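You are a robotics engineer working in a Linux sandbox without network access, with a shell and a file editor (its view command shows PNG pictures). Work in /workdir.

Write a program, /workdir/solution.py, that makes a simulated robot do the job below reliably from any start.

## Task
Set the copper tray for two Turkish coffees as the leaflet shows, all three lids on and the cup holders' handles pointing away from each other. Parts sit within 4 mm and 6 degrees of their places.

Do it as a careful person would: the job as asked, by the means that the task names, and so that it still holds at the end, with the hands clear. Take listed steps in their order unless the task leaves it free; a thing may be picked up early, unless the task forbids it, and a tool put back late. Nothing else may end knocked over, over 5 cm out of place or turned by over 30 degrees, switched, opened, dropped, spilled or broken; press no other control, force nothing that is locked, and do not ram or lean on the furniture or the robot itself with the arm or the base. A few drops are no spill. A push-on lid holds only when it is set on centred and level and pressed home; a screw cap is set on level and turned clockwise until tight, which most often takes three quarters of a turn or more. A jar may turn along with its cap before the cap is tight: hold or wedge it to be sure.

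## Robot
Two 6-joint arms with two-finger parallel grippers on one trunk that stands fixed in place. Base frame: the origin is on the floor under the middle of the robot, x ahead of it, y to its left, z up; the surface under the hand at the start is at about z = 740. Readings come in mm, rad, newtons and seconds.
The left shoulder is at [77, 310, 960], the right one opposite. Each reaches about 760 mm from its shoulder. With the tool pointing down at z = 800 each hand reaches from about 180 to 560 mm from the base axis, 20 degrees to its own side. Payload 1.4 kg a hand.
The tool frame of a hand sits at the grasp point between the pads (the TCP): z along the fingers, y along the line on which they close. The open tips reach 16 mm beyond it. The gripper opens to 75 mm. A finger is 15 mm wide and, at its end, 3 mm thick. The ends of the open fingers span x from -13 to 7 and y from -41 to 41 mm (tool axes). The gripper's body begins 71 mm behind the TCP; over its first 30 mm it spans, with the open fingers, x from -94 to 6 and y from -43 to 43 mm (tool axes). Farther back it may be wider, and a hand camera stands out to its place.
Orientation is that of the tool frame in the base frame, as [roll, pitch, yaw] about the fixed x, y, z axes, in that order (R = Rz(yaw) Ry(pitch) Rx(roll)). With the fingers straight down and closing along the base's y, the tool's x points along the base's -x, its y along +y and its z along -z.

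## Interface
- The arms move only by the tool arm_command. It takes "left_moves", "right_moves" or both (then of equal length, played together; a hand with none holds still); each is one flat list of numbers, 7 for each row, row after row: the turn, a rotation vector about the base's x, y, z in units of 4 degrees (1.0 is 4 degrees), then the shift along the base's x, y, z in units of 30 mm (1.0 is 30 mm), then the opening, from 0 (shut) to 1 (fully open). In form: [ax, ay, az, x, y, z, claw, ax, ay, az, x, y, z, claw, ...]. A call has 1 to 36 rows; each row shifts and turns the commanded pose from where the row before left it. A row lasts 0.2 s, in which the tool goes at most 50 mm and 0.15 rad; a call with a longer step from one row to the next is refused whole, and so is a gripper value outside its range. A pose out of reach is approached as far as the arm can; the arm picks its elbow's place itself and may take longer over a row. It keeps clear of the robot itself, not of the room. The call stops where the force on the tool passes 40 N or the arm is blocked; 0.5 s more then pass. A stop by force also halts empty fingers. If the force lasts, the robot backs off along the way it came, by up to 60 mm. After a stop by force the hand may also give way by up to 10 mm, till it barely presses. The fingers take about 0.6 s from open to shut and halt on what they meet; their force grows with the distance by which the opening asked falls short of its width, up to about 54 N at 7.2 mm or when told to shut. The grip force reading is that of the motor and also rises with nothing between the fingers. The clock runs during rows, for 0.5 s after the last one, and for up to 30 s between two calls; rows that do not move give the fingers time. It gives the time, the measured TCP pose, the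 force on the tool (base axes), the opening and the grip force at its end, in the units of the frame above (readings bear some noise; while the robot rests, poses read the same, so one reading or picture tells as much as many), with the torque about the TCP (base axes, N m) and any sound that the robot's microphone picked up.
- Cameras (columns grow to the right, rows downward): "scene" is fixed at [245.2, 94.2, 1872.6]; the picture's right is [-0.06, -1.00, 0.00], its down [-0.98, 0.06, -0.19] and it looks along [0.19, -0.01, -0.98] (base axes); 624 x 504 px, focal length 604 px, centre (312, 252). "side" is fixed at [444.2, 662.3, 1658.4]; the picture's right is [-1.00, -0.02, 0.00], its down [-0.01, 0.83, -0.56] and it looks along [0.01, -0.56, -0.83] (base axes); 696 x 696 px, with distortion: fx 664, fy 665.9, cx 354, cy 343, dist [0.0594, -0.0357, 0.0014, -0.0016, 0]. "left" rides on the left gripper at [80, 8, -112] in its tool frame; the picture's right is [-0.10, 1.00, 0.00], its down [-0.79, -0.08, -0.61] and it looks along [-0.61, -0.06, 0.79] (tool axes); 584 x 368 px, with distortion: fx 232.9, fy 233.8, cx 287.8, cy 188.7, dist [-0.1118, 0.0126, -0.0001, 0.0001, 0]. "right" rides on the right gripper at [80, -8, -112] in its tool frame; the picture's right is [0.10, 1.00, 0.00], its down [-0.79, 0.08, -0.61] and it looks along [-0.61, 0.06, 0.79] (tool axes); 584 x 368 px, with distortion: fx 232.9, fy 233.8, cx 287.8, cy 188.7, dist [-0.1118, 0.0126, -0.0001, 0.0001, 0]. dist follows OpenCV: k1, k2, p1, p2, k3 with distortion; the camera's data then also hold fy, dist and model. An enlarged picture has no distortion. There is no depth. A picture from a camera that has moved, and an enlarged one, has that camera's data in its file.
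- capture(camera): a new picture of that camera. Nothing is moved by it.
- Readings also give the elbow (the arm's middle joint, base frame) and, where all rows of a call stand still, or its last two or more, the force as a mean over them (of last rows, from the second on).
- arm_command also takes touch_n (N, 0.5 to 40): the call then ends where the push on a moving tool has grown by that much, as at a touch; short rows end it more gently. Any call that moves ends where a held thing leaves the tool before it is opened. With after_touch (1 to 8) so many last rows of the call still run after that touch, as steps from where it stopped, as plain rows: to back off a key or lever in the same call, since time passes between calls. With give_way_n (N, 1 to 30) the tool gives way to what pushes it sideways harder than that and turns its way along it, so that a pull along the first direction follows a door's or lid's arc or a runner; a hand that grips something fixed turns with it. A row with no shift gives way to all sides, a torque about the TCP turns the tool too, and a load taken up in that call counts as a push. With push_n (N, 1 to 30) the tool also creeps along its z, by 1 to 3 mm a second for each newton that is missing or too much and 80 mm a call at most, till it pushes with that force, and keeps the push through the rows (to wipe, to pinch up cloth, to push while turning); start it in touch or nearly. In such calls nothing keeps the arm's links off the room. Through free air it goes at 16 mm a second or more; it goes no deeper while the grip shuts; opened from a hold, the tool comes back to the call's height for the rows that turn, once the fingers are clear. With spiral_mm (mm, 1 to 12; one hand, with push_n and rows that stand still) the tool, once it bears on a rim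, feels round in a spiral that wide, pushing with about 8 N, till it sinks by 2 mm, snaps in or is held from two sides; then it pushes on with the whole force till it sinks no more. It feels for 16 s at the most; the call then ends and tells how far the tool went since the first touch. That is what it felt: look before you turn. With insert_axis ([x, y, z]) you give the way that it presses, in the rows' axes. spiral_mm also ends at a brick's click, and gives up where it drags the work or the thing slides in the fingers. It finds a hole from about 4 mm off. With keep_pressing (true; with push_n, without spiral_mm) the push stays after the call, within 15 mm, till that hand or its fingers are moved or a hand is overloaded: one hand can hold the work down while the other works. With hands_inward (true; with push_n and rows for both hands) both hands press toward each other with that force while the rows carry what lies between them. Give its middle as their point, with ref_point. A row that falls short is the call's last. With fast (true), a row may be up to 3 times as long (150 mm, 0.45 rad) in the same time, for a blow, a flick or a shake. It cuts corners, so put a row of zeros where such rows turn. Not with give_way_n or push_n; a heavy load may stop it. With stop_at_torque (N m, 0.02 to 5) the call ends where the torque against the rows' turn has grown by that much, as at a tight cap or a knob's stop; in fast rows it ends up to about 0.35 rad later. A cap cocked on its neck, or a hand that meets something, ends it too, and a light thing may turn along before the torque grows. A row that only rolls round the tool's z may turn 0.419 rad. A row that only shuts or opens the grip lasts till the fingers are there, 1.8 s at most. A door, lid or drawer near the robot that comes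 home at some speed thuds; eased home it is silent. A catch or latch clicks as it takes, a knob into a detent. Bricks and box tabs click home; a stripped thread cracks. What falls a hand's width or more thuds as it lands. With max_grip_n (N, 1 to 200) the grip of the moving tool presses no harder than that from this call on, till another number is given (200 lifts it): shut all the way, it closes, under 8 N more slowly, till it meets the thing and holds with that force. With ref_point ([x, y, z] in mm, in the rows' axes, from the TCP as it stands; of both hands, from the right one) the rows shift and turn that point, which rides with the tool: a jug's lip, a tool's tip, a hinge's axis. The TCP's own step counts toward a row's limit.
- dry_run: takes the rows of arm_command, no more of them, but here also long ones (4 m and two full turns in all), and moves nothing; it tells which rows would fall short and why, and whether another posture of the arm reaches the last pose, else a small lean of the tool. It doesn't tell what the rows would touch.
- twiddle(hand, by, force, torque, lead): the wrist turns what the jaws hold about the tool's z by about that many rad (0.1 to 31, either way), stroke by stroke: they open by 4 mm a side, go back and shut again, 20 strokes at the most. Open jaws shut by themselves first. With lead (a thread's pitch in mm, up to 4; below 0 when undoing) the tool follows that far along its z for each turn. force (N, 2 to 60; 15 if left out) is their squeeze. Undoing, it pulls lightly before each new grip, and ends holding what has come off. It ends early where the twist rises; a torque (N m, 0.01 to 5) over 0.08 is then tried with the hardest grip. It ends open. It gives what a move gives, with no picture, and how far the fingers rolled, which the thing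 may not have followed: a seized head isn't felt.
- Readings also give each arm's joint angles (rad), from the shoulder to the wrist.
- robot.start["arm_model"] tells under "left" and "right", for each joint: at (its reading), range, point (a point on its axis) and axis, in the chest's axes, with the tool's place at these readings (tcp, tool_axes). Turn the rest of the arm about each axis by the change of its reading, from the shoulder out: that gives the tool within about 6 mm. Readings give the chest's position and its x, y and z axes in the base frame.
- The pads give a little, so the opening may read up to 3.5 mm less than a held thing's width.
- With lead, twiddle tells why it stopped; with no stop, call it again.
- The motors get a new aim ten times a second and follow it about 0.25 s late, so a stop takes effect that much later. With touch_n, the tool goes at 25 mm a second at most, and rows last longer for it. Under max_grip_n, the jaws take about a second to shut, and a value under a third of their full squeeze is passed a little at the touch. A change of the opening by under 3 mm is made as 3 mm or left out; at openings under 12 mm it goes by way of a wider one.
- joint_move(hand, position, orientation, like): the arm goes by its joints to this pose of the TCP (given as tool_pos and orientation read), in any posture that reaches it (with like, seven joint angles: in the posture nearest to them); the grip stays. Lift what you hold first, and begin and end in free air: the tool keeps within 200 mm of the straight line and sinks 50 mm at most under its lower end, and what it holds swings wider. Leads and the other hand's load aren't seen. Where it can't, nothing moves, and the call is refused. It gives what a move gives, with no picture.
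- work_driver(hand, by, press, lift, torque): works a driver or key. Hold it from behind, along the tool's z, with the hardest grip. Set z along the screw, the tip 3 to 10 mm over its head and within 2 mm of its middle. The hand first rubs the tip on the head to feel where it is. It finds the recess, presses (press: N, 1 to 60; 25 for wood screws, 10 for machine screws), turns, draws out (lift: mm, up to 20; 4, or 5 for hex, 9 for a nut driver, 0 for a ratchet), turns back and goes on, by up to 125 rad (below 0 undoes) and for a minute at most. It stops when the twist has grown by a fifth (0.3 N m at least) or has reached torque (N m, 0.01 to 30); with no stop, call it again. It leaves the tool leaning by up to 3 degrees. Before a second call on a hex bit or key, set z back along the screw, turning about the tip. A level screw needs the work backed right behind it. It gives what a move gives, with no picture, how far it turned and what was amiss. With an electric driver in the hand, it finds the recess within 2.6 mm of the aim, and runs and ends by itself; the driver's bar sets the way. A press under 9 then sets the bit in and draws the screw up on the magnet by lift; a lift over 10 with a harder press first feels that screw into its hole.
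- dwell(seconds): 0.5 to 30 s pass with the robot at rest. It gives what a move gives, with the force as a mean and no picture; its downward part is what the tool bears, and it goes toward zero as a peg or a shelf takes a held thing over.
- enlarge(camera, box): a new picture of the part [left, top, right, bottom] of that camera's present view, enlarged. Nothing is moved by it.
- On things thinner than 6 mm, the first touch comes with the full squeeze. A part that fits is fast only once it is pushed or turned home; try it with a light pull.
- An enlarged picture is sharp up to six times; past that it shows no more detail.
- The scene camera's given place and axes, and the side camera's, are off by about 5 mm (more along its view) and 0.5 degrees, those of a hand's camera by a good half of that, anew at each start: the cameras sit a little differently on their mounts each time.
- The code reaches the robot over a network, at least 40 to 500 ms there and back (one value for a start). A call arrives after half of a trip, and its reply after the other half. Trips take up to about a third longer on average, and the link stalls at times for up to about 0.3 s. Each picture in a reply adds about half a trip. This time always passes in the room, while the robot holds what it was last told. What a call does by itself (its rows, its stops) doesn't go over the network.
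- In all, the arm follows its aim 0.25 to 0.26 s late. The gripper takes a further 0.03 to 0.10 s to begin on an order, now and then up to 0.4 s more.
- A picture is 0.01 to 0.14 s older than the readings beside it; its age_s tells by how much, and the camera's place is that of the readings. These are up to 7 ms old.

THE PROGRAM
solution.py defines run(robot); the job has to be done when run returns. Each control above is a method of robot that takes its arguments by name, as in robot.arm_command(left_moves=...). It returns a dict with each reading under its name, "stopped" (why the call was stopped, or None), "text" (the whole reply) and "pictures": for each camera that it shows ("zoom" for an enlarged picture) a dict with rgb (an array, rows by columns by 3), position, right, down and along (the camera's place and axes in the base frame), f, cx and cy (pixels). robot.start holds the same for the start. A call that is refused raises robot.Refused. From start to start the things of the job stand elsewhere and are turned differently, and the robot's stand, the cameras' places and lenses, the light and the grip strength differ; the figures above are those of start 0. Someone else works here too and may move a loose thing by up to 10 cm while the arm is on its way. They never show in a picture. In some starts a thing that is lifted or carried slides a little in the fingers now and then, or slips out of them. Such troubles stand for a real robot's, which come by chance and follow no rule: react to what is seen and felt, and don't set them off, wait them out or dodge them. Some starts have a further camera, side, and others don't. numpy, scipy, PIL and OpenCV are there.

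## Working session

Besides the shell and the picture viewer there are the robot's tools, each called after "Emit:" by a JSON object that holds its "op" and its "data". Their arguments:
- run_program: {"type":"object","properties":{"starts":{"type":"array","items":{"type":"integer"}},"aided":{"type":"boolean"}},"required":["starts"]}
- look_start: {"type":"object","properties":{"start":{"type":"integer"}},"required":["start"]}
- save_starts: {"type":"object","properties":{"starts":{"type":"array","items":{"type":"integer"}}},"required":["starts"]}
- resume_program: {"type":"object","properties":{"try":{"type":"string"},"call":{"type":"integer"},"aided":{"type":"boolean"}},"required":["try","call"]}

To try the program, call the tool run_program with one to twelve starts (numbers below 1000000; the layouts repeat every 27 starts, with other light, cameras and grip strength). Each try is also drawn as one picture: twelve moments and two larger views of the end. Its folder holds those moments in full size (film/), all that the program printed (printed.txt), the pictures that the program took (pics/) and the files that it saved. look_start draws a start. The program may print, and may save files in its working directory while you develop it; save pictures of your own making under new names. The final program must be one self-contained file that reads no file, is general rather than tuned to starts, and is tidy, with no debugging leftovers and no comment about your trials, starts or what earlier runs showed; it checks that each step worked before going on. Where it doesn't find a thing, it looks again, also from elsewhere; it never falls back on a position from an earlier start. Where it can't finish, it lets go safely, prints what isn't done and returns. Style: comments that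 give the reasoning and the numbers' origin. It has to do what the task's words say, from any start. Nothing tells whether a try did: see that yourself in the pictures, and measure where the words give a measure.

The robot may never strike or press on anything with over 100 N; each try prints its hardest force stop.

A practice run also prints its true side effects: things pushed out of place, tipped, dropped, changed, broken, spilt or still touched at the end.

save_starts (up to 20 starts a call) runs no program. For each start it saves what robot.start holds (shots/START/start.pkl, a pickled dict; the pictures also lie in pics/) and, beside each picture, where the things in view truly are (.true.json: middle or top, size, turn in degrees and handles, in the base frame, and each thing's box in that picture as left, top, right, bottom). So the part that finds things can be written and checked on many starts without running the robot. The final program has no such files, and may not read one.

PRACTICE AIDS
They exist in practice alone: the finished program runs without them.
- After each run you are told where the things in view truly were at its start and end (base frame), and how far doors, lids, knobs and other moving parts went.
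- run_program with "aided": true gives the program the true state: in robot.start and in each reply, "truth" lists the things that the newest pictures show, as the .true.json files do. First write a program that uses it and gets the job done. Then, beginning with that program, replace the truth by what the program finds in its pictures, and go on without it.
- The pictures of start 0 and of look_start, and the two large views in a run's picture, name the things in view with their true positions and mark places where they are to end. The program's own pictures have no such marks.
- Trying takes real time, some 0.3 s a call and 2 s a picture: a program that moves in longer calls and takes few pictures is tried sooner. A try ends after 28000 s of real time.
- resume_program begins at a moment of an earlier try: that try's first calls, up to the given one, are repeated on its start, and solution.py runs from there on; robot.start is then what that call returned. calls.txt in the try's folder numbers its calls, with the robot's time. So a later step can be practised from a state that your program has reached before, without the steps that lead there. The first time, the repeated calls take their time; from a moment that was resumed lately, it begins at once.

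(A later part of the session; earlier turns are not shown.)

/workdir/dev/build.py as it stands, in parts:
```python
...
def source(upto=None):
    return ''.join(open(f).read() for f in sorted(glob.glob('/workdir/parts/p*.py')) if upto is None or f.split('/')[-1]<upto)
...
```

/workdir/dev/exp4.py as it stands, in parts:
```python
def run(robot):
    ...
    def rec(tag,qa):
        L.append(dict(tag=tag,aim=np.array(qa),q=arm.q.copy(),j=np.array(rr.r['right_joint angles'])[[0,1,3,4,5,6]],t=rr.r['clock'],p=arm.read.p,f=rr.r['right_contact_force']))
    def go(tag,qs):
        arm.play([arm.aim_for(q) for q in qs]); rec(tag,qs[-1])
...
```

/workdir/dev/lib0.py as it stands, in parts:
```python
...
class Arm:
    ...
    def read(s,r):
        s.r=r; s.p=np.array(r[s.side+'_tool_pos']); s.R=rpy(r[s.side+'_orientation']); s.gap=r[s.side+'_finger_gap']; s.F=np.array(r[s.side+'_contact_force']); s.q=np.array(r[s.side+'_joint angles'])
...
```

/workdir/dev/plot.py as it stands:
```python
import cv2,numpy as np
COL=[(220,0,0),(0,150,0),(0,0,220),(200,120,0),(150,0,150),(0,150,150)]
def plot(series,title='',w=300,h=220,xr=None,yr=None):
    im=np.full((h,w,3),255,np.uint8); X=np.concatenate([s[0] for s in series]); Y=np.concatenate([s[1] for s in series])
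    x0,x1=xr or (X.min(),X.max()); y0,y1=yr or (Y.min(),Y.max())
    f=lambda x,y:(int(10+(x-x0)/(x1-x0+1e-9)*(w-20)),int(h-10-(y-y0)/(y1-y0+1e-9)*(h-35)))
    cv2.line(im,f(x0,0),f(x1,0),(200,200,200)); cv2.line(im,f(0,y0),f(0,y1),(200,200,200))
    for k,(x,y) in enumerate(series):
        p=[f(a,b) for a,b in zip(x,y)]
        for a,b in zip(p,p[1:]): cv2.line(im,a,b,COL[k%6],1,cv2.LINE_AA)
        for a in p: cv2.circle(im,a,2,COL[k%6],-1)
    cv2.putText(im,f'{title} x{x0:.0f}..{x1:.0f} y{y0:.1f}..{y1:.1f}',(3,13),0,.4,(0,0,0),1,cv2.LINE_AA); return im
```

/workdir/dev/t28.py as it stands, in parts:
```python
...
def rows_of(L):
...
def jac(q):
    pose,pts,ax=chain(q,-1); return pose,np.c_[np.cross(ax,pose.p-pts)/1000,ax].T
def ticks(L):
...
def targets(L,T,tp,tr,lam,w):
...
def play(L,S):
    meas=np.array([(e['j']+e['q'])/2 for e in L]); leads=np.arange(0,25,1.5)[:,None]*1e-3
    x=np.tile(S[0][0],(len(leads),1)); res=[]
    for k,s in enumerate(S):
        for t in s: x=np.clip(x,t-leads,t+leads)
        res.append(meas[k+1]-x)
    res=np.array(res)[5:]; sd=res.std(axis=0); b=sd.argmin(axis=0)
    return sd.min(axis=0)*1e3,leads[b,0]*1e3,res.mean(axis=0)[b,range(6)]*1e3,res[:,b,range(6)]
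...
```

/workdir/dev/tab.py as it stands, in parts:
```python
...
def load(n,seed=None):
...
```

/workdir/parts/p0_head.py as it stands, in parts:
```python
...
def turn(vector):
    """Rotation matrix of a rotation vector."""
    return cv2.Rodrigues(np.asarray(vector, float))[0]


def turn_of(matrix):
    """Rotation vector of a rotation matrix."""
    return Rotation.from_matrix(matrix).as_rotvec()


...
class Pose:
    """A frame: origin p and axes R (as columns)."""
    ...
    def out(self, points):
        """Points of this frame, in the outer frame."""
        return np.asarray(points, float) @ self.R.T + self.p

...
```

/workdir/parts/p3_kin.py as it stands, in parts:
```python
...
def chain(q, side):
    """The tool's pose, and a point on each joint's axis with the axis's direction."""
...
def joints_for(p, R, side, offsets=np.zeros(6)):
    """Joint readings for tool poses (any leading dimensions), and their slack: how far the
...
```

```bash
cd /workdir/dev && cat > t29.py <<'E'
from t28 import *
np.set_printoptions(precision=2,suppress=True,linewidth=200)
for st in (1,9):
    L=pickle.load(open(f'/workdir/runs/030_start{st}/exp.pkl','rb')); T=ticks(L)
    res=play(L,targets(L,T,.05,.0002,.001,1))[3][:,1:4]*1e3
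    w,V=np.linalg.eigh(np.cov(res.T)); print('pca',np.sqrt(w),V.T)
    P=L[0]['aim']
    for i in range(len(L)):
        e=L[i]
        if e['tag'].startswith('all') and st==1 and i<len(L)-50:
            print(e['tag'],'aim',(e['aim']-P)[1:4]*1e3//1,'daim',(e['aim']-L[i-1]['aim'])[1:4]*1e3//1,'dq',(e['j']-L[i-1]['j'])[1:4]*1e3//1,'aim-q',(e['aim']-e['j'])[1:4]*1e3//1,'cart',chain(e['aim'],-1)[0].p-e['p'])
    I=[i for i,e in enumerate(L) if e['tag'].startswith(('all','ramp'))]
    Y=np.array([(L[i]['aim']-L[i]['j'])[1:4]*1e3 for i in I]); D=np.array([(L[i]['aim']-L[i-1]['j'])[1:4]*1e3 for i in I]); A=np.array([(L[i]['aim']-P)[1:4]*1e3 for i in I])
    for name,X in (('sign',np.tanh(D/15)),('sign+lin',np.c_[np.tanh(D/15),D/30]),('+abs',np.c_[np.tanh(D/15),D/30,A/30])):
        X=np.c_[X,np.ones(len(X))]; B=np.linalg.lstsq(X,Y,rcond=None)[0]; print(name,(Y-X@B).std(axis=0)); print(B.T)
E
python t29.py
```

```text
pca [ 4.31  5.31 11.45] [[ 0.16  0.7   0.69]
 [ 0.86  0.24 -0.44]
 [-0.48  0.67 -0.57]]
all_1 aim [ 27.  18. -11.] daim [27. 18. -7.] dq [  2.  23. -14.] aim-q [ 24. -20.  14.] cart [-0.98  2.44 -7.63]
all_3 aim [-24. -18. -15.] daim [-51. -36.  -5.] dq [-15. -19.  -6.] aim-q [-13. -37.  15.] cart [ 4.37  2.25 18.51]
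all_8 aim [21. 23. 20.] daim [45. 40. 35.] dq [14. 10. 29.] aim-q [18. -6. 20.] cart [ -4.64  -0.63 -10.49]
all_1 aim [  0. -34.  -1.] daim [-22. -58. -22.] dq [  1. -61.  -3.] aim-q [-4. -2.  1.] cart [ 1.62 -1.19  3.67]
all_3 aim [ 22. -17.  21.] daim [22. 17. 22.] dq [ 6. 12.  7.] aim-q [12.  3. 16.] cart [-1.64 -5.68 -9.13]
all_8 aim [ -8. -17.  27.] daim [-31.   0.   6.] dq [-3.  2. 14.] aim-q [-16.   1.   8.] cart [-5.43  4.22  7.45]
all_1 aim [ -9. -22.  27.] daim [-1. -6. -1.] dq [ 3. -3.  2.] aim-q [-20.  -2.   6.] cart [-1.19  0.21  9.71]
all_3 aim [ 15.   1. -16.] daim [ 24.  23. -43.] dq [ -2.  20. -42.] aim-q [5. 0. 5.] cart [-2.47  0.5  -3.71]
all_8 aim [ 39.  20. -12.] daim [23. 18.  4.] dq [ 7. 30. -8.] aim-q [ 22. -11.  16.] cart [ 0.8  -4.81 -9.46]
all_1 aim [  0. -39.  -1.] daim [-39. -60.  10.] dq [  0. -57.  14.] aim-q [-17. -14.  13.] cart [-0.66  1.05 12.1 ]
all_3 aim [ -5. -24.  32.] daim [-5. 15. 32.] dq [-3. -3. 37.] aim-q [-20.   3.   8.] cart [-3.68  1.67  8.06]
all_8 aim [-20.  27.   8.] daim [-15.  51. -24.] dq [-17.  46. -13.] aim-q [-17.   8.  -4.] cart [-1.19  0.84  5.7 ]
all_1 aim [ 20. -38.  -5.] daim [ 39. -66. -13.] dq [  6. -39. -17.] aim-q [ 17. -18.  -1.] cart [ 4.46  0.22 -3.13]
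all_3 aim [-23.   4.  -9.] daim [-44.  42.  -5.] dq [-10.  22.  -6.] aim-q [-17.   1.   0.] cart [ 1.72 -3.06  7.51]
all_8 aim [ 18.   8. -17.] daim [40.  3. -9.] dq [ 10.  12. -10.] aim-q [14. -7.  2.] cart [-0.26  1.28 -5.39]
all_1 aim [37.  3. 21.] daim [18. -5. 38.] dq [ 9. -1. 20.] aim-q [ 24. -11.  19.] cart [ -2.64  -1.5  -10.51]
all_3 aim [-26.  13.   5.] daim [-63.  10. -17.] dq [-33.  12.  -6.] aim-q [ -9. -14.   7.] cart [1.29 0.72 8.33]
all_8 aim [  0. -29.  17.] daim [ 25. -43.  11.] dq [  2. -37.  11.] aim-q [ 15. -20.   8.] cart [ 1.12  1.75 -2.01]
all_1 aim [-27. -25.   2.] daim [-27.   3. -15.] dq [ 0.  0. -8.] aim-q [-12. -16.   0.] cart [ 3.89  0.05 11.29]
all_3 aim [23. 13. 27.] daim [49. 38. 24.] dq [19. 24.  5.] aim-q [19. -2. 20.] cart [ -5.07  -1.99 -11.26]
all_8 aim [-12. -33.   7.] daim [-35. -47. -20.] dq [  0. -37.  -3.] aim-q [-16. -12.   2.] cart [ 2.11  0.42 12.31]
all_1 aim [-33.  19.  12.] daim [-22.  51.   4.] dq [-25.  38.  -4.] aim-q [-13.   2.  10.] cart [-2.75 -0.63  4.77]
all_3 aim [ 14. -28. -10.] daim [ 46. -47. -22.] dq [  9. -17. -20.] aim-q [ 25. -29.   8.] cart [ 1.08  5.26 -4.5 ]
all_8 aim [-7. -3. 30.] daim [-22.  24.  39.] dq [ 3. -3. 27.] aim-q [ 1. -1. 20.] cart [-1.61 -5.02 -2.43]
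all_1 aim [-36. -33.  37.] daim [-29. -30.   6.] dq [-11. -20.  21.] aim-q [-18. -12.   6.] cart [ 0.81  0.94 12.54]
all_3 aim [-10. -13.  29.] daim [25. 19. -8.] dq [ 0.  8. -6.] aim-q [8. 0. 3.] cart [ 0.96 -3.14 -4.99]
all_8 aim [  9. -31. -31.] daim [ 18. -18. -61.] dq [ 14.  -7. -54.] aim-q [ 13. -11.  -3.] cart [ 0.74  3.3  -3.22]
all_1 aim [  9. -38.  24.] daim [-1. -7. 55.] dq [ 0. -2. 32.] aim-q [ 13. -17.  19.] cart [ 1.77 -4.36 -3.31]
all_3 aim [ 15. -27. -39.] daim [  6.  10. -63.] dq [  1.   0. -42.] aim-q [18. -6. -2.] cart [ 0.54  1.2  -7.06]
all_8 aim [ 35. -13.  20.] daim [20. 14. 58.] dq [23. 14. 41.] aim-q [15. -6. 15.] cart [-1.29 -3.36 -8.63]
all_1 aim [ 4.  4. -1.] daim [-32.  16. -21.] dq [-3.  8. -4.] aim-q [-14.   3.  -3.] cart [ 1.44 -2.29  6.12]
all_3 aim [ -4.  26. -36.] daim [ -8.  22. -36.] dq [-15.  32. -42.] aim-q [-8. -7.  4.] cart [-0.32  1.44  5.66]
all_8 aim [-20.  -9.  35.] daim [-17. -36.  71.] dq [-11. -25.  56.] aim-q [-14. -17.  18.] cart [ 2.4  -3.42 11.36]
all_1 aim [-36. -24. -29.] daim [-16. -16. -65.] dq [-15. -13. -49.] aim-q [-16. -20.   3.] cart [ 6.12 -2.93 15.34]
all_3 aim [-36.  11. -37.] daim [ 0. 34. -8.] dq [-5. 12. -9.] aim-q [-12.   3.   3.] cart [-2.55  1.44  5.35]
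all_8 aim [  6.  24. -19.] daim [41. 13. 17.] dq [14. 16. 10.] aim-q [16.  0. 11.] cart [-1.47 -3.36 -9.92]
all_1 aim [-30.  24.  26.] daim [-36.   0.  45.] dq [-6.  4. 45.] aim-q [-15.  -5.  10.] cart [-1.7   0.74  8.09]
all_3 aim [-21.  -1.   1.] daim [  9. -25. -25.] dq [  2. -27. -12.] aim-q [-8. -4. -4.] cart [ 3.2  -1.96  5.73]
all_8 aim [ 22. -18.  33.] daim [ 42. -18.  31.] dq [23. -9. 19.] aim-q [ 12. -12.   9.] cart [ 2.17 -2.01 -2.98]
all_1 aim [ -2. -10.   9.] daim [-24.   7. -24.] dq [ -3.   2. -13.] aim-q [-10.  -6.  -3.] cart [ 3.68 -2.43  7.46]
all_3 aim [-36.  26.  25.] daim [-35.  36.  15.] dq [-34.  32.  -4.] aim-q [-11.  -3.  16.] cart [-2.16 -1.87  5.02]
all_8 aim [-5. -5. 10.] daim [ 31. -32. -15.] dq [  7. -19.  -8.] aim-q [ 13. -15.   8.] cart [ 2.24 -1.19 -2.91]
all_1 aim [-12.   3.  -6.] daim [ -8.   8. -17.] dq [ 0. -3.  1.] aim-q [ 6. -5. -9.] cart [ 2.11  1.74 -0.71]
all_3 aim [ 26. -12.  35.] daim [ 38. -15.  41.] dq [31. -9. 18.] aim-q [ 13. -12.  14.] cart [-1.74  0.34 -4.4 ]
all_8 aim [ -2. -10.   9.] daim [-29.   2. -27.] dq [ -3.  -5. -12.] aim-q [-13.  -6.  -1.] cart [ 2.68 -1.14  8.26]
all_1 aim [ 11. -10.  38.] daim [12. -1. 29.] dq [ 0.  0. 16.] aim-q [ 0. -6. 12.] cart [-2.39  0.39  0.56]
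all_3 aim [ -3. -19. -18.] daim [-14.  -9. -57.] dq [ -4.   0. -42.] aim-q [-11. -15.  -4.] cart [ 3.15  2.64 11.38]
all_8 aim [-18.  16. -23.] daim [-16.  35.  -6.] dq [-13.  16. -13.] aim-q [-14.   4.   3.] cart [-0.58 -2.57  4.46]
sign [4.31 7.75 5.43]
[[16.75 -0.39  1.09 -0.64]
 [-1.47  9.5  -2.81 -0.73]
 [ 1.22 -0.07 11.    2.64]]
sign+lin [4.1  7.68 5.42]
[[13.12 -2.49  2.03  3.28  1.91 -0.82 -0.63]
 [-1.48  7.79 -5.97  0.14  1.36  2.71 -0.82]
 [ 1.33 -0.55 11.   -0.1   0.43  0.01  2.66]]
+abs [3.99 7.54 5.31]
[[13.53 -3.02  1.66  3.08  1.65  0.36 -0.22  1.27 -1.71 -0.68]
 [-2.19  8.29 -5.41 -0.12  1.51  0.64  1.2  -1.16  3.07 -0.78]
 [ 1.72 -0.86 10.65 -0.24  0.5   1.75 -0.24  0.46 -2.67  2.57]]
pca [ 3.77  5.37 10.77] [[ 0.22  0.77  0.59]
 [ 0.85  0.14 -0.5 ]
 [-0.47  0.62 -0.63]]
sign [3.63 6.78 5.86]
[[17.37 -0.19  1.   -0.31]
 [-0.95  8.7  -2.87 -2.36]
 [ 1.4  -0.29 10.26  4.38]]
sign+lin [3.46 6.62 5.74]
[[13.35 -1.19  1.24  3.69  0.83 -0.23 -0.4 ]
 [ 2.14  5.16 -2.95 -2.88  3.18  0.16 -2.18]
 [-0.66 -1.17  6.87  1.93  0.64  2.82  4.19]]
+abs [3.41 6.45 5.57]
[[13.69 -1.27  1.09  3.89  0.66  0.57 -0.66  0.5  -1.28 -0.5 ]
 [ 1.17  5.47 -2.57 -3.51  3.94 -1.43  1.96 -1.95  2.49 -1.94]
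 [ 0.14 -1.19  6.46  2.75  0.42  4.8  -2.01  0.62 -3.09  3.98]]
```

```bash
cd /workdir/dev && cat > t30.py <<'E'
from t28 import *
def ticks2(L,still):
    R=rows_of(L); cur=chain(L[0]['aim'],-1)[0]; T=[]
    for r in R[1:]:
        t=[]
        for q in r:
            p=chain(q,-1)[0]
            if still or np.linalg.norm(p.p-cur.p)>1e-6:
                h=Pose((p.p+cur.p)/2,turn(cv2.Rodrigues(p.R@cur.R.T)[0].ravel()/2)@cur.R); t+=[h,p]
            cur=p
        T.append(t)
    return T
def sim(L,T,tp,tr,lam,w,its,seed,lead=np.array([4.5,15,7,8,7,6])*1e-3):
    meas=np.array([(e['j']+e['q'])/2 for e in L]); W=np.array([1,1,1,w,w,w]); x=meas[0]; q=L[0]['aim']; res=[]
    for k,t in enumerate(T):
        x=meas[k]
        for p in t:
            if seed: q=x
            for it in range(its):
                pose,J=jac(q); e=np.r_[(p.p-pose.p)/1000,cv2.Rodrigues(p.R@pose.R.T)[0].ravel()]
                if np.linalg.norm(e[:3])*1000<tp and np.linalg.norm(e[3:])<tr: break
                A=J*W[:,None]; q=q+A.T@np.linalg.solve(A@A.T+lam**2*np.eye(6),e*W)
            x=np.clip(x,q-lead,q+lead)
        res.append(meas[k+1]-x)
    res=np.array(res)[5:]*1e3
    return res
if __name__=='__main__':
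  L=pickle.load(open(f'/workdir/runs/030_start1/exp.pkl','rb')); out=[]
  for still in (0,1):
    T=ticks2(L,still)
    for seed,tp,lam,w,its in itertools.product((0,1),(0.1,1,2),(.03,.06,.1),(.3,),(1,3,20)):
        r=sim(L,T,tp,.01,lam,w,its,seed); out.append((np.linalg.norm(r.std(axis=0)),still,seed,tp,lam,w,its,r.std(axis=0),r.mean(axis=0)))
  for o in sorted(out,key=lambda o:o[0])[:15]: print(*o)
  r=sim(L,T,.01,.001,.001,1,5,0); print('exact',r.std(axis=0))
E
time python t30.py
```

```text
8.838903791679979 1 1 0.1 0.1 0.3 3 [1.2 3.4 6.1 4.8 1.4 1.4] [ 0.1  0.7  0.4 -1.3 -0.   0.3]
8.844752859305192 0 1 1 0.03 0.3 1 [1.2 3.5 6.1 4.8 1.4 1.4] [ 0.1  0.9  0.1 -1.4 -0.   0.3]
8.844993329396647 0 1 0.1 0.03 0.3 1 [1.2 3.5 6.1 4.8 1.4 1.4] [ 0.1  0.9  0.1 -1.4 -0.   0.3]
8.849143098379214 0 1 2 0.03 0.3 1 [1.2 3.5 6.1 4.8 1.4 1.4] [ 0.1  0.9  0.1 -1.4 -0.   0.3]
8.849143098379214 0 1 2 0.03 0.3 3 [1.2 3.5 6.1 4.8 1.4 1.4] [ 0.1  0.9  0.1 -1.4 -0.   0.3]
8.849143098379214 0 1 2 0.03 0.3 20 [1.2 3.5 6.1 4.8 1.4 1.4] [ 0.1  0.9  0.1 -1.4 -0.   0.3]
8.856684514131864 1 1 2 0.03 0.3 1 [1.2 3.6 6.1 4.8 1.4 1.5] [ 0.1  0.8  0.2 -1.4 -0.   0.3]
8.856684514131864 1 1 2 0.03 0.3 3 [1.2 3.6 6.1 4.8 1.4 1.5] [ 0.1  0.8  0.2 -1.4 -0.   0.3]
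8.856684514131864 1 1 2 0.03 0.3 20 [1.2 3.6 6.1 4.8 1.4 1.5] [ 0.1  0.8  0.2 -1.4 -0.   0.3]
8.86368000019443 1 1 1 0.03 0.3 1 [1.2 3.6 6.1 4.8 1.4 1.5] [ 0.1  0.8  0.2 -1.4 -0.   0.3]
8.864967384564638 1 1 0.1 0.03 0.3 1 [1.2 3.6 6.1 4.8 1.4 1.5] [ 0.1  0.8  0.2 -1.4 -0.   0.3]
8.86520787709849 1 1 1 0.06 0.3 3 [1.2 3.4 6.2 4.9 1.4 1.5] [ 0.1  0.7  0.3 -1.3 -0.   0.3]
8.86520787709849 1 1 1 0.06 0.3 20 [1.2 3.4 6.2 4.9 1.4 1.5] [ 0.1  0.7  0.3 -1.3 -0.   0.3]
8.870531757901698 1 1 1 0.03 0.3 3 [1.2 3.6 6.1 4.8 1.4 1.5] [ 0.1  0.8  0.2 -1.4 -0.   0.3]
8.870531757901698 1 1 1 0.03 0.3 20 [1.2 3.6 6.1 4.8 1.4 1.5] [ 0.1  0.8  0.2 -1.4 -0.   0.3]
exact [1.2 3.7 6.4 5.  1.4 1.5]
real	0m43.368s
user	0m43.394s
sys	0m0.060s
```

```bash
cd /workdir/dev && cat > t31.py <<'E'
from t28 import *
from plot import plot
lead=np.array([4.5,16,8,9,7,6])*1e-3; v=np.array([0,-.48,.67,-.57,0,0]); ims=[]
for st in (1,9):
    L=pickle.load(open(f'/workdir/runs/030_start{st}/exp.pkl','rb'))
    q=np.array([(e['j']+e['q'])/2 for e in L]); a=np.array([e['aim'] for e in L]); k=np.arange(len(L))
    e=(a-q)*1e3
    for lo,hi in ((0,200),(190,422)):
        ims.append(plot([(k[lo:hi],e[lo:hi,j]) for j in (1,2,3)]+[(k[lo:hi],np.zeros(hi-lo))][:0],f'start {st} aim-q: shoulder blue, elbow green, wrist red',w=1400,h=260,yr=(-40,40)))
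cv2.imwrite('/workdir/pics/a.png',np.vstack(ims))
print([ (i,L[i]['tag']) for i in range(1,len(L)) if L[i]['tag'][:4]!=L[i-1]['tag'][:4] and L[i]['tag']!='dw' and L[i-1]['tag']!='dw' or L[i]['tag'][:5]!=L[i-1]['tag'][:5] and L[i]['tag'][0]=='r'])
E
python t31.py
```

```text
[(20, 'tri1'), (77, 'tri2'), (134, 'tri3'), (191, 'back'), (192, 'ramp1_1'), (232, 'back'), (233, 'ramp2_1'), (273, 'back'), (274, 'ramp3_1'), (314, 'all_1')]
```

View /workdir/pics/a.png

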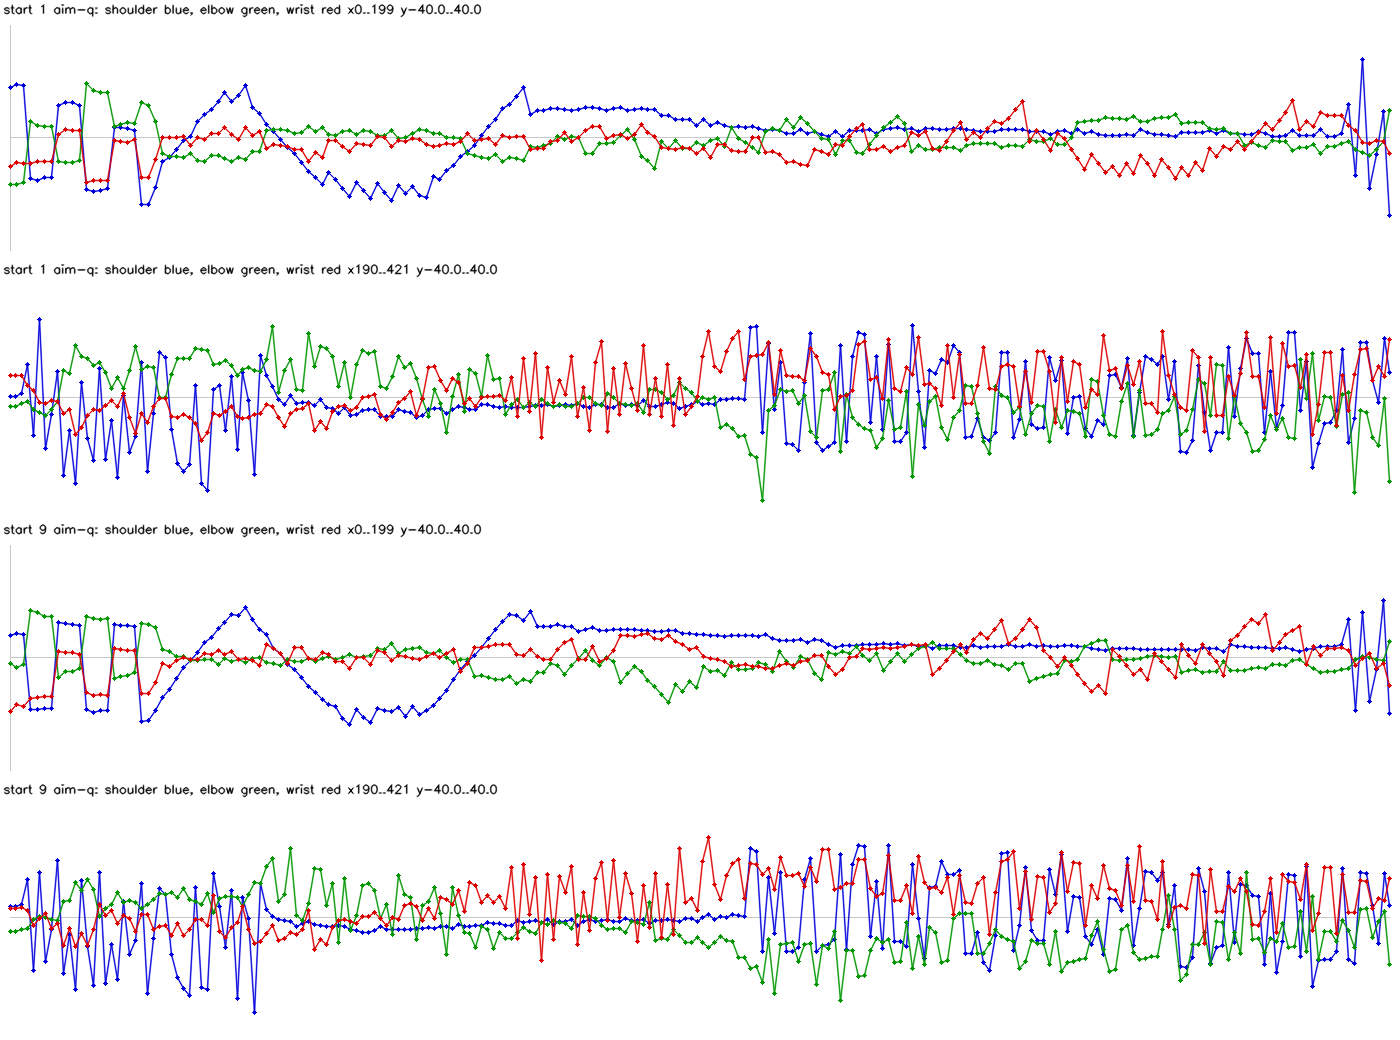

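```bash
cd /workdir/dev && cat > t32.py <<'E'
from t28 import *
for st in (1,9):
  L=pickle.load(open(f'/workdir/runs/030_start{st}/exp.pkl','rb')); R=rows_of(L)
  for name,f in [('exact',lambda r:r),('2 dec',lambda r:np.round(r,2)),('3 dec',lambda r:np.round(r,3)),('f16',lambda r:r.astype(np.float16).astype(float)),('1/127',lambda r:np.round(r*127)/127),('1/128',lambda r:np.round(r*128)/128),('1/50',lambda r:np.round(r*50)/50)]:
    mine=cur=chain(L[0]['aim'],-1)[0]; S=[]
    for r in R[1:]:
        seq=[joints_for(cur.p,cur.R,-1)[0]]
        for q in r:
            p=chain(q,-1)[0]; row=f(np.r_[np.degrees(turn_of(p.R@mine.R.T))/4,(p.p-mine.p)/30]); mine=p
            cur=Pose(cur.p+30*row[3:],turn(np.radians(4*row[:3]))@cur.R); seq.append(joints_for(cur.p,cur.R,-1)[0])
        S.append(np.array(seq))
    print(st,name,*play(L,S)[:3],cur.p-mine.p)
E
python t32.py
```

```text
1 exact [1.6 7.2 7.9 7.5 1.6 1.8] [ 4.5 10.5  3.   3.   7.5  6. ] [-0.3  5.6  1.4 -0.9 -0.9 -0.1] [0. 0. 0.]
1 2 dec [ 3.9 11.7 25.  23.5  9.   2.8] [ 3.  10.5 24.  15.   6.   6. ] [  1.7  -2.9  26.8 -18.3   4.5  -0.3] [ 2.5 -1.1  4.5]
1 3 dec [1.6 6.9 7.7 6.7 1.7 1.7] [ 4.5 10.5  3.   4.5  7.5  6. ] [-0.4  6.1 -0.7  0.4 -0.7 -0.2] [-0.2  0.2 -0.5]
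1 f16 [1.6 7.2 8.  7.6 1.6 1.8] [ 4.5 10.5  3.   3.   7.5  6. ] [-0.3  5.6  1.5 -1.  -0.8 -0.1] [ 0. -0.  0.]
1 1/127 [ 2.8  9.  15.2 14.   5.2  2.6] [ 4.5 12.   7.5  9.   9.   6. ] [ 1.3  0.7  9.9 -9.3  2.4  0.3] [-0.1 -2.5  2.5]
1 1/128 [ 2.   8.3 11.5  8.6  3.1  2.5] [ 4.5 12.   4.5  7.5  9.   6. ] [ 0.5  2.6  2.9 -3.2 -0.9  0.5] [ 0.4 -2.4  0.6]
1 1/50 [12.9 17.7 33.  25.2 15.7 10. ] [12.  12.   9.  24.  13.5  9. ] [-10.5  -7.5  16.3 -20.9 -14.7  -7. ] [-12.2   4.9  -6.6]
9 exact [1.4 6.9 6.9 7.6 2.  2.1] [ 4.5 10.5  4.5  3.   6.   4.5] [ 0.1  4.4  4.2 -3.9  0.1  1.1] [0. 0. 0.]
9 2 dec [ 4.  11.3 25.1 23.6  7.6  3.2] [ 3.  10.5 24.  13.5  6.   4.5] [  2.1  -4.1  29.  -21.2   5.5   0.9] [ 2.5 -1.1  4.5]
9 3 dec [1.3 6.6 6.6 6.8 1.9 2.1] [ 4.5 12.   3.   3.   6.   4.5] [ 0.   5.6  1.6 -2.5  0.3  1. ] [-0.2  0.2 -0.5]
9 f16 [1.4 6.9 7.  7.7 2.  2.1] [ 4.5 10.5  4.5  3.   6.   4.5] [ 0.1  4.4  4.3 -4.   0.2  1.2] [ 0. -0.  0.]
9 1/127 [ 2.8  9.1 15.4 14.1  3.8  2.8] [ 4.5 12.   9.   9.   7.5  4.5] [  1.7  -0.5  12.5 -12.3   3.7   1.5] [-0.1 -2.5  2.5]
9 1/128 [ 1.9  8.3 11.   8.5  3.5  2.6] [ 4.5 12.   4.5  7.5  7.5  4.5] [ 0.9  1.4  5.1 -6.2  0.4  1.7] [ 0.4 -2.4  0.6]
9 1/50 [12.8 17.8 33.1 25.7 17.4 10.9] [13.5 12.  12.  24.  15.   9. ] [ -9.9  -8.7  19.2 -23.9 -13.3  -5.8] [-12.2   4.9  -6.6]
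```

```bash
cd /workdir/dev && cat > t33.py <<'E'
from t28 import *
def deltas(L):
    R=rows_of(L); mine=chain(L[0]['aim'],-1)[0]; D=[]
    for r in R[1:]:
        d=[]
        for q in r:
            p=chain(q,-1)[0]; d.append((turn_of(p.R@mine.R.T),p.p-mine.p)); mine=p
        D.append(d)
    return D
def sim(L,D,tp,lam,w,its,anchor,sub):
    W=np.array([1,1,1,w,w,w]); q=L[0]['aim']; pose,J=jac(q); cur=pose; S=[]
    for d in D:
        seq=[q]
        if anchor=='call': cur=pose
        for a,s in d:
            if anchor=='row': cur=pose
            for k in range(sub):
                cur=p=Pose(cur.p+s/sub,turn(a/sub)@cur.R)
                for it in range(its):
                    e=np.r_[(p.p-pose.p)/1000,cv2.Rodrigues(p.R@pose.R.T)[0].ravel()]
                    if np.linalg.norm(e[:3])*1000<tp and np.linalg.norm(e[3:])<.005*tp: break
                    A=J*W[:,None]; q=q+A.T@np.linalg.solve(A@A.T+lam**2*np.eye(6),e*W); pose,J=jac(q)
                seq.append(q)
        S.append(np.array(seq))
    return S
if __name__=='__main__':
  L=pickle.load(open(f'/workdir/runs/030_start1/exp.pkl','rb')); D=deltas(L); out=[]
  for a in itertools.product((.1,.3,.5,1),(.02,.05,.1),(.3,1),(30,),('call','row'),(1,2)):
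    r=play(L,sim(L,D,*a)); out.append((round(np.linalg.norm(r[0]),1),*a,*r[:3]))
  for o in sorted(out,key=lambda o:o[0])[:15]: print(*o)
E
time python t33.py
```

```text
12.7 0.1 0.05 1 30 call 2 [1.6 6.2 7.9 7.2 1.6 1.7] [ 4.5 12.   3.   4.5  7.5  6. ] [-0.4  4.6  2.2 -1.7 -0.9 -0.1]
13.0 0.1 0.05 1 30 call 1 [1.6 6.5 8.  7.3 1.6 1.7] [ 4.5 12.   3.   4.5  7.5  6. ] [-0.3  7.3 -2.3 -0.1 -0.9 -0.1]
13.0 0.3 0.05 1 30 call 2 [1.7 5.9 8.1 7.6 1.7 2. ] [ 4.5 12.   4.5  4.5  7.5  6. ] [-0.2  5.7  2.5 -2.1 -0.7  0.1]
13.1 0.1 0.02 0.3 30 call 2 [1.7 6.6 8.1 7.3 1.7 1.9] [ 4.5 12.   1.5  3.   7.5  6. ] [-0.3  7.5 -0.3 -2.2 -0.7  0.1]
13.1 0.1 0.02 1 30 call 2 [1.7 6.6 8.2 7.2 1.7 1.9] [ 4.5 12.   1.5  3.   7.5  6. ] [-0.2  8.2 -1.5 -1.1 -0.7  0.1]
13.3 0.5 0.05 0.3 30 call 2 [2.  5.9 8.9 6.7 2.3 3. ] [ 4.5 13.5  3.   4.5  7.5  4.5] [ 0.   6.2  2.5 -5.2 -0.3  0.7]
13.5 0.3 0.1 1 30 call 1 [1.7 6.2 9.2 7.2 1.7 1.9] [ 4.5 12.   1.5  4.5  7.5  6. ] [-0.2  5.7 -1.5 -0.1 -0.8  0.1]
13.7 0.1 0.05 0.3 30 call 1 [1.6 6.3 8.7 7.9 1.7 1.7] [ 4.5 12.   4.5  4.5  7.5  6. ] [-0.3  4.3  2.5 -3.  -0.8 -0.1]
13.8 0.1 0.05 0.3 30 call 2 [1.5 6.4 8.8 8.1 1.6 1.6] [ 4.5 12.   6.   4.5  7.5  6. ] [-0.4  4.2  3.  -2.4 -1.1 -0.1]
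13.8 0.1 0.1 0.3 30 call 1 [1.6 6.5 9.2 7.5 1.7 1.7] [ 4.5 12.   4.5  4.5  7.5  6. ] [-0.3  3.9  1.  -1.1 -0.9 -0.1]
13.8 0.1 0.1 1 30 call 1 [1.6 6.7 8.8 7.7 1.6 1.8] [ 4.5 10.5  4.5  4.5  7.5  6. ] [-0.3  4.   2.  -1.4 -0.9 -0.1]
13.8 0.3 0.1 1 30 call 2 [1.6 5.8 9.7 7.4 1.7 1.8] [ 4.5 12.   0.   4.5  7.5  6. ] [-0.3  3.2  3.6 -1.6 -0.9 -0. ]
13.8 0.5 0.05 1 30 call 2 [1.9 6.7 9.7 6.3 1.8 2.1] [ 4.5 13.5  3.   3.   7.5  6. ] [-0.   6.7  2.6 -3.4 -0.7  0.2]
14.1 0.3 0.1 0.3 30 call 1 [1.8 6.  9.7 7.5 2.1 2. ] [ 4.5 13.5  0.   4.5  7.5  6. ] [-0.1  4.5  1.3 -2.3 -0.4  0.2]
14.3 0.1 0.1 1 30 call 2 [1.6 6.7 9.4 7.9 1.6 1.8] [ 4.5 12.   4.5  4.5  7.5  6. ] [-0.3  3.7  2.3 -1.4 -0.8 -0. ]
real	0m22.301s
user	0m22.439s
sys	0m0.032s
```

```bash
cd /workdir && sed -i "s/f=rr.r\['right_contact_force'\]/f=rr.r['right_contact_force'],m=rr.r['right_torque'],text=rr.r['text']/; s/def go(tag,qs):/def go(tag,qs):\n        qs=list(qs)+[qs[-1]]*2/" dev/exp4.py && python - <<'E'
import sys; sys.path.insert(0,'dev'); import build
open('solution.py','w').write(build.source('p6')+open('dev/exp4.py').read())
E
```

```text
(no output)
```

Emit:
{"op": "run_program", "data": {"starts": [1]}}

```text
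start 1: the program ran to its end; ended at 741 s after 422 calls; force stops 0; side effects: none; picture: runs/031_start1/film.png
truly, at the start (base frame, mm): copper coffee tray middle [496.0, 87.0, 747.0], turned 12.0 degrees; metal saucer middle [448.0, 319.0, 756.0], turned -88.0 degrees; cup holder middle [404.0, 504.0, 759.0], turned 175.0 degrees; porcelain cup middle [557.0, 325.0, 770.0], turned -177.0 degrees; small cup lid middle [535.0, 393.0, 770.0], turned -171.0 degrees; small water glass middle [660.0, 403.0, 784.0], turned 14.0 degrees; metal saucer middle [404.0, -139.0, 756.0], turned 46.0 degrees; cup holder middle [402.0, -286.0, 769.0], turned 152.0 degrees; porcelain cup middle [550.0, -170.0, 770.0], turned -90.0 degrees; small cup lid middle [553.0, -270.0, 770.0], turned -173.0 degrees; small water glass middle [664.0, -320.0, 784.0], turned -163.0 degrees; footed sweet bowl middle [634.0, 320.0, 770.0], turned -88.0 degrees; large sweet lid middle [625.0, -94.0, 772.0], turned -74.0 degrees; cup board middle [535.0, 367.0, 744.0], turned -88.0 degrees; sweets board middle [545.0, -225.0, 744.0], turned -90.0 degrees
truly, at the end (base frame, mm): copper coffee tray middle [496.0, 87.0, 747.0], turned 12.0 degrees; metal saucer middle [448.0, 319.0, 756.0], turned -88.0 degrees; cup holder middle [404.0, 504.0, 759.0], turned 175.0 degrees; porcelain cup middle [557.0, 325.0, 770.0], turned -177.0 degrees; small cup lid middle [535.0, 393.0, 770.0], turned -171.0 degrees; small water glass middle [660.0, 403.0, 784.0], turned 14.0 degrees; metal saucer middle [404.0, -139.0, 756.0], turned 46.0 degrees; cup holder middle [402.0, -286.0, 769.0], turned 152.0 degrees; porcelain cup middle [550.0, -170.0, 770.0], turned -90.0 degrees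; small cup lid middle [553.0, -270.0, 770.0], turned -173.0 degrees; small water glass middle [664.0, -320.0, 784.0], turned -163.0 degrees; footed sweet bowl middle [634.0, 320.0, 770.0], turned -88.0 degrees; large sweet lid middle [625.0, -94.0, 772.0], turned -74.0 degrees; sweets board middle [545.0, -225.0, 744.0], turned -90.0 degrees; coffee service leaflet middle [809.0, 58.0, 873.0], turned -91.0 degrees; cup board middle [535.0, 367.0, 744.0], turned -88.0 degrees
```

```bash
cd /workdir/dev && cat > t34.py <<'E'
from t28 import *
from plot import plot
L=pickle.load(open(f'/workdir/runs/031_start1/exp.pkl','rb'))
print(L[150]['text'])
tau=np.array([jac(e['q'])[1].T@np.r_[e['f'],e['m']] for e in L]); err=np.array([e['aim']-(e['j']+e['q'])/2 for e in L])*1e3
for j in range(6):
    b=np.polyfit(tau[:,j],err[:,j],1); print(j,'mrad/Nm',b,'res',np.std(err[:,j]-np.polyval(b,tau[:,j])),'of',err[:,j].std())
k=np.arange(len(L)); ims=[]
for lo,hi in ((0,200),(190,422)):
  for j in (1,2,3):
    b=np.polyfit(tau[:,j],err[:,j],1)
    ims.append(plot([(k[lo:hi],err[lo:hi,j]),(k[lo:hi],b[0]*tau[lo:hi,j])],f'joint {j}: aim-q blue, torque green',w=1400,h=190,yr=(-35,35)))
cv2.imwrite('/workdir/pics/a.png',np.vstack(ims))
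E
python t34.py
```

```text
clock: 225.8
left_tool_pos: [262.6, 460.5, 990.5]
left_orientation: [3.127, 0.0, 3.141]
left_contact_force: [0.1, -0.3, 0.9]
left_mean force: [0.35, -0.29, 0.17]
left_torque: [0.02, 0.01, 0.01]
left_finger_gap: 75.0
left_grasp_force: 0.1
left_joint angles: [-0.571, 0.077, 0.0, 1.703, 1.353, 1.583, -0.569]
left_elbow: [93.9, 322.1, 1223.1]
right_tool_pos: [506.4, 8.8, 933.0]
right_orientation: [3.11, 0.588, -2.576]
right_contact_force: [-1.1, -1.0, -0.2]
right_mean force: [-1.84, -0.74, -0.64]
right_torque: [0.02, -0.02, -0.02]
right_finger_gap: 75.0
right_grasp_force: 0.1
right_joint angles: [0.599, 0.717, 0.0, 1.1, 0.735, 1.559, 0.028]
right_elbow: [220.0, -190.9, 1158.9]
right joints allow a turn about the tool's z of: [2.094, -2.094]
chest position: [0.1, -0.0, 960.0]
chest axes: [[1.0, 0.0, 0.0], [0.0, 1.0, 0.0], [0.0, 0.0, 1.0]]
0 mrad/Nm [-1.1  0.3] res 2.4586153814108176 of 2.479518336794432
1 mrad/Nm [-3.4 -0.4] res 10.975519465459746 of 11.07945938789856
2 mrad/Nm [-3.4 -0.3] res 8.59521580778471 of 8.857338017931463
3 mrad/Nm [-4.   0.8] res 8.172315106497113 of 8.399616995222917
4 mrad/Nm [-4.1  0.7] res 3.6984392603601752 of 3.7154635405272938
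5 mrad/Nm [-17.9  -0.1] res 2.9988309441996113 of 3.0501538235226815
```

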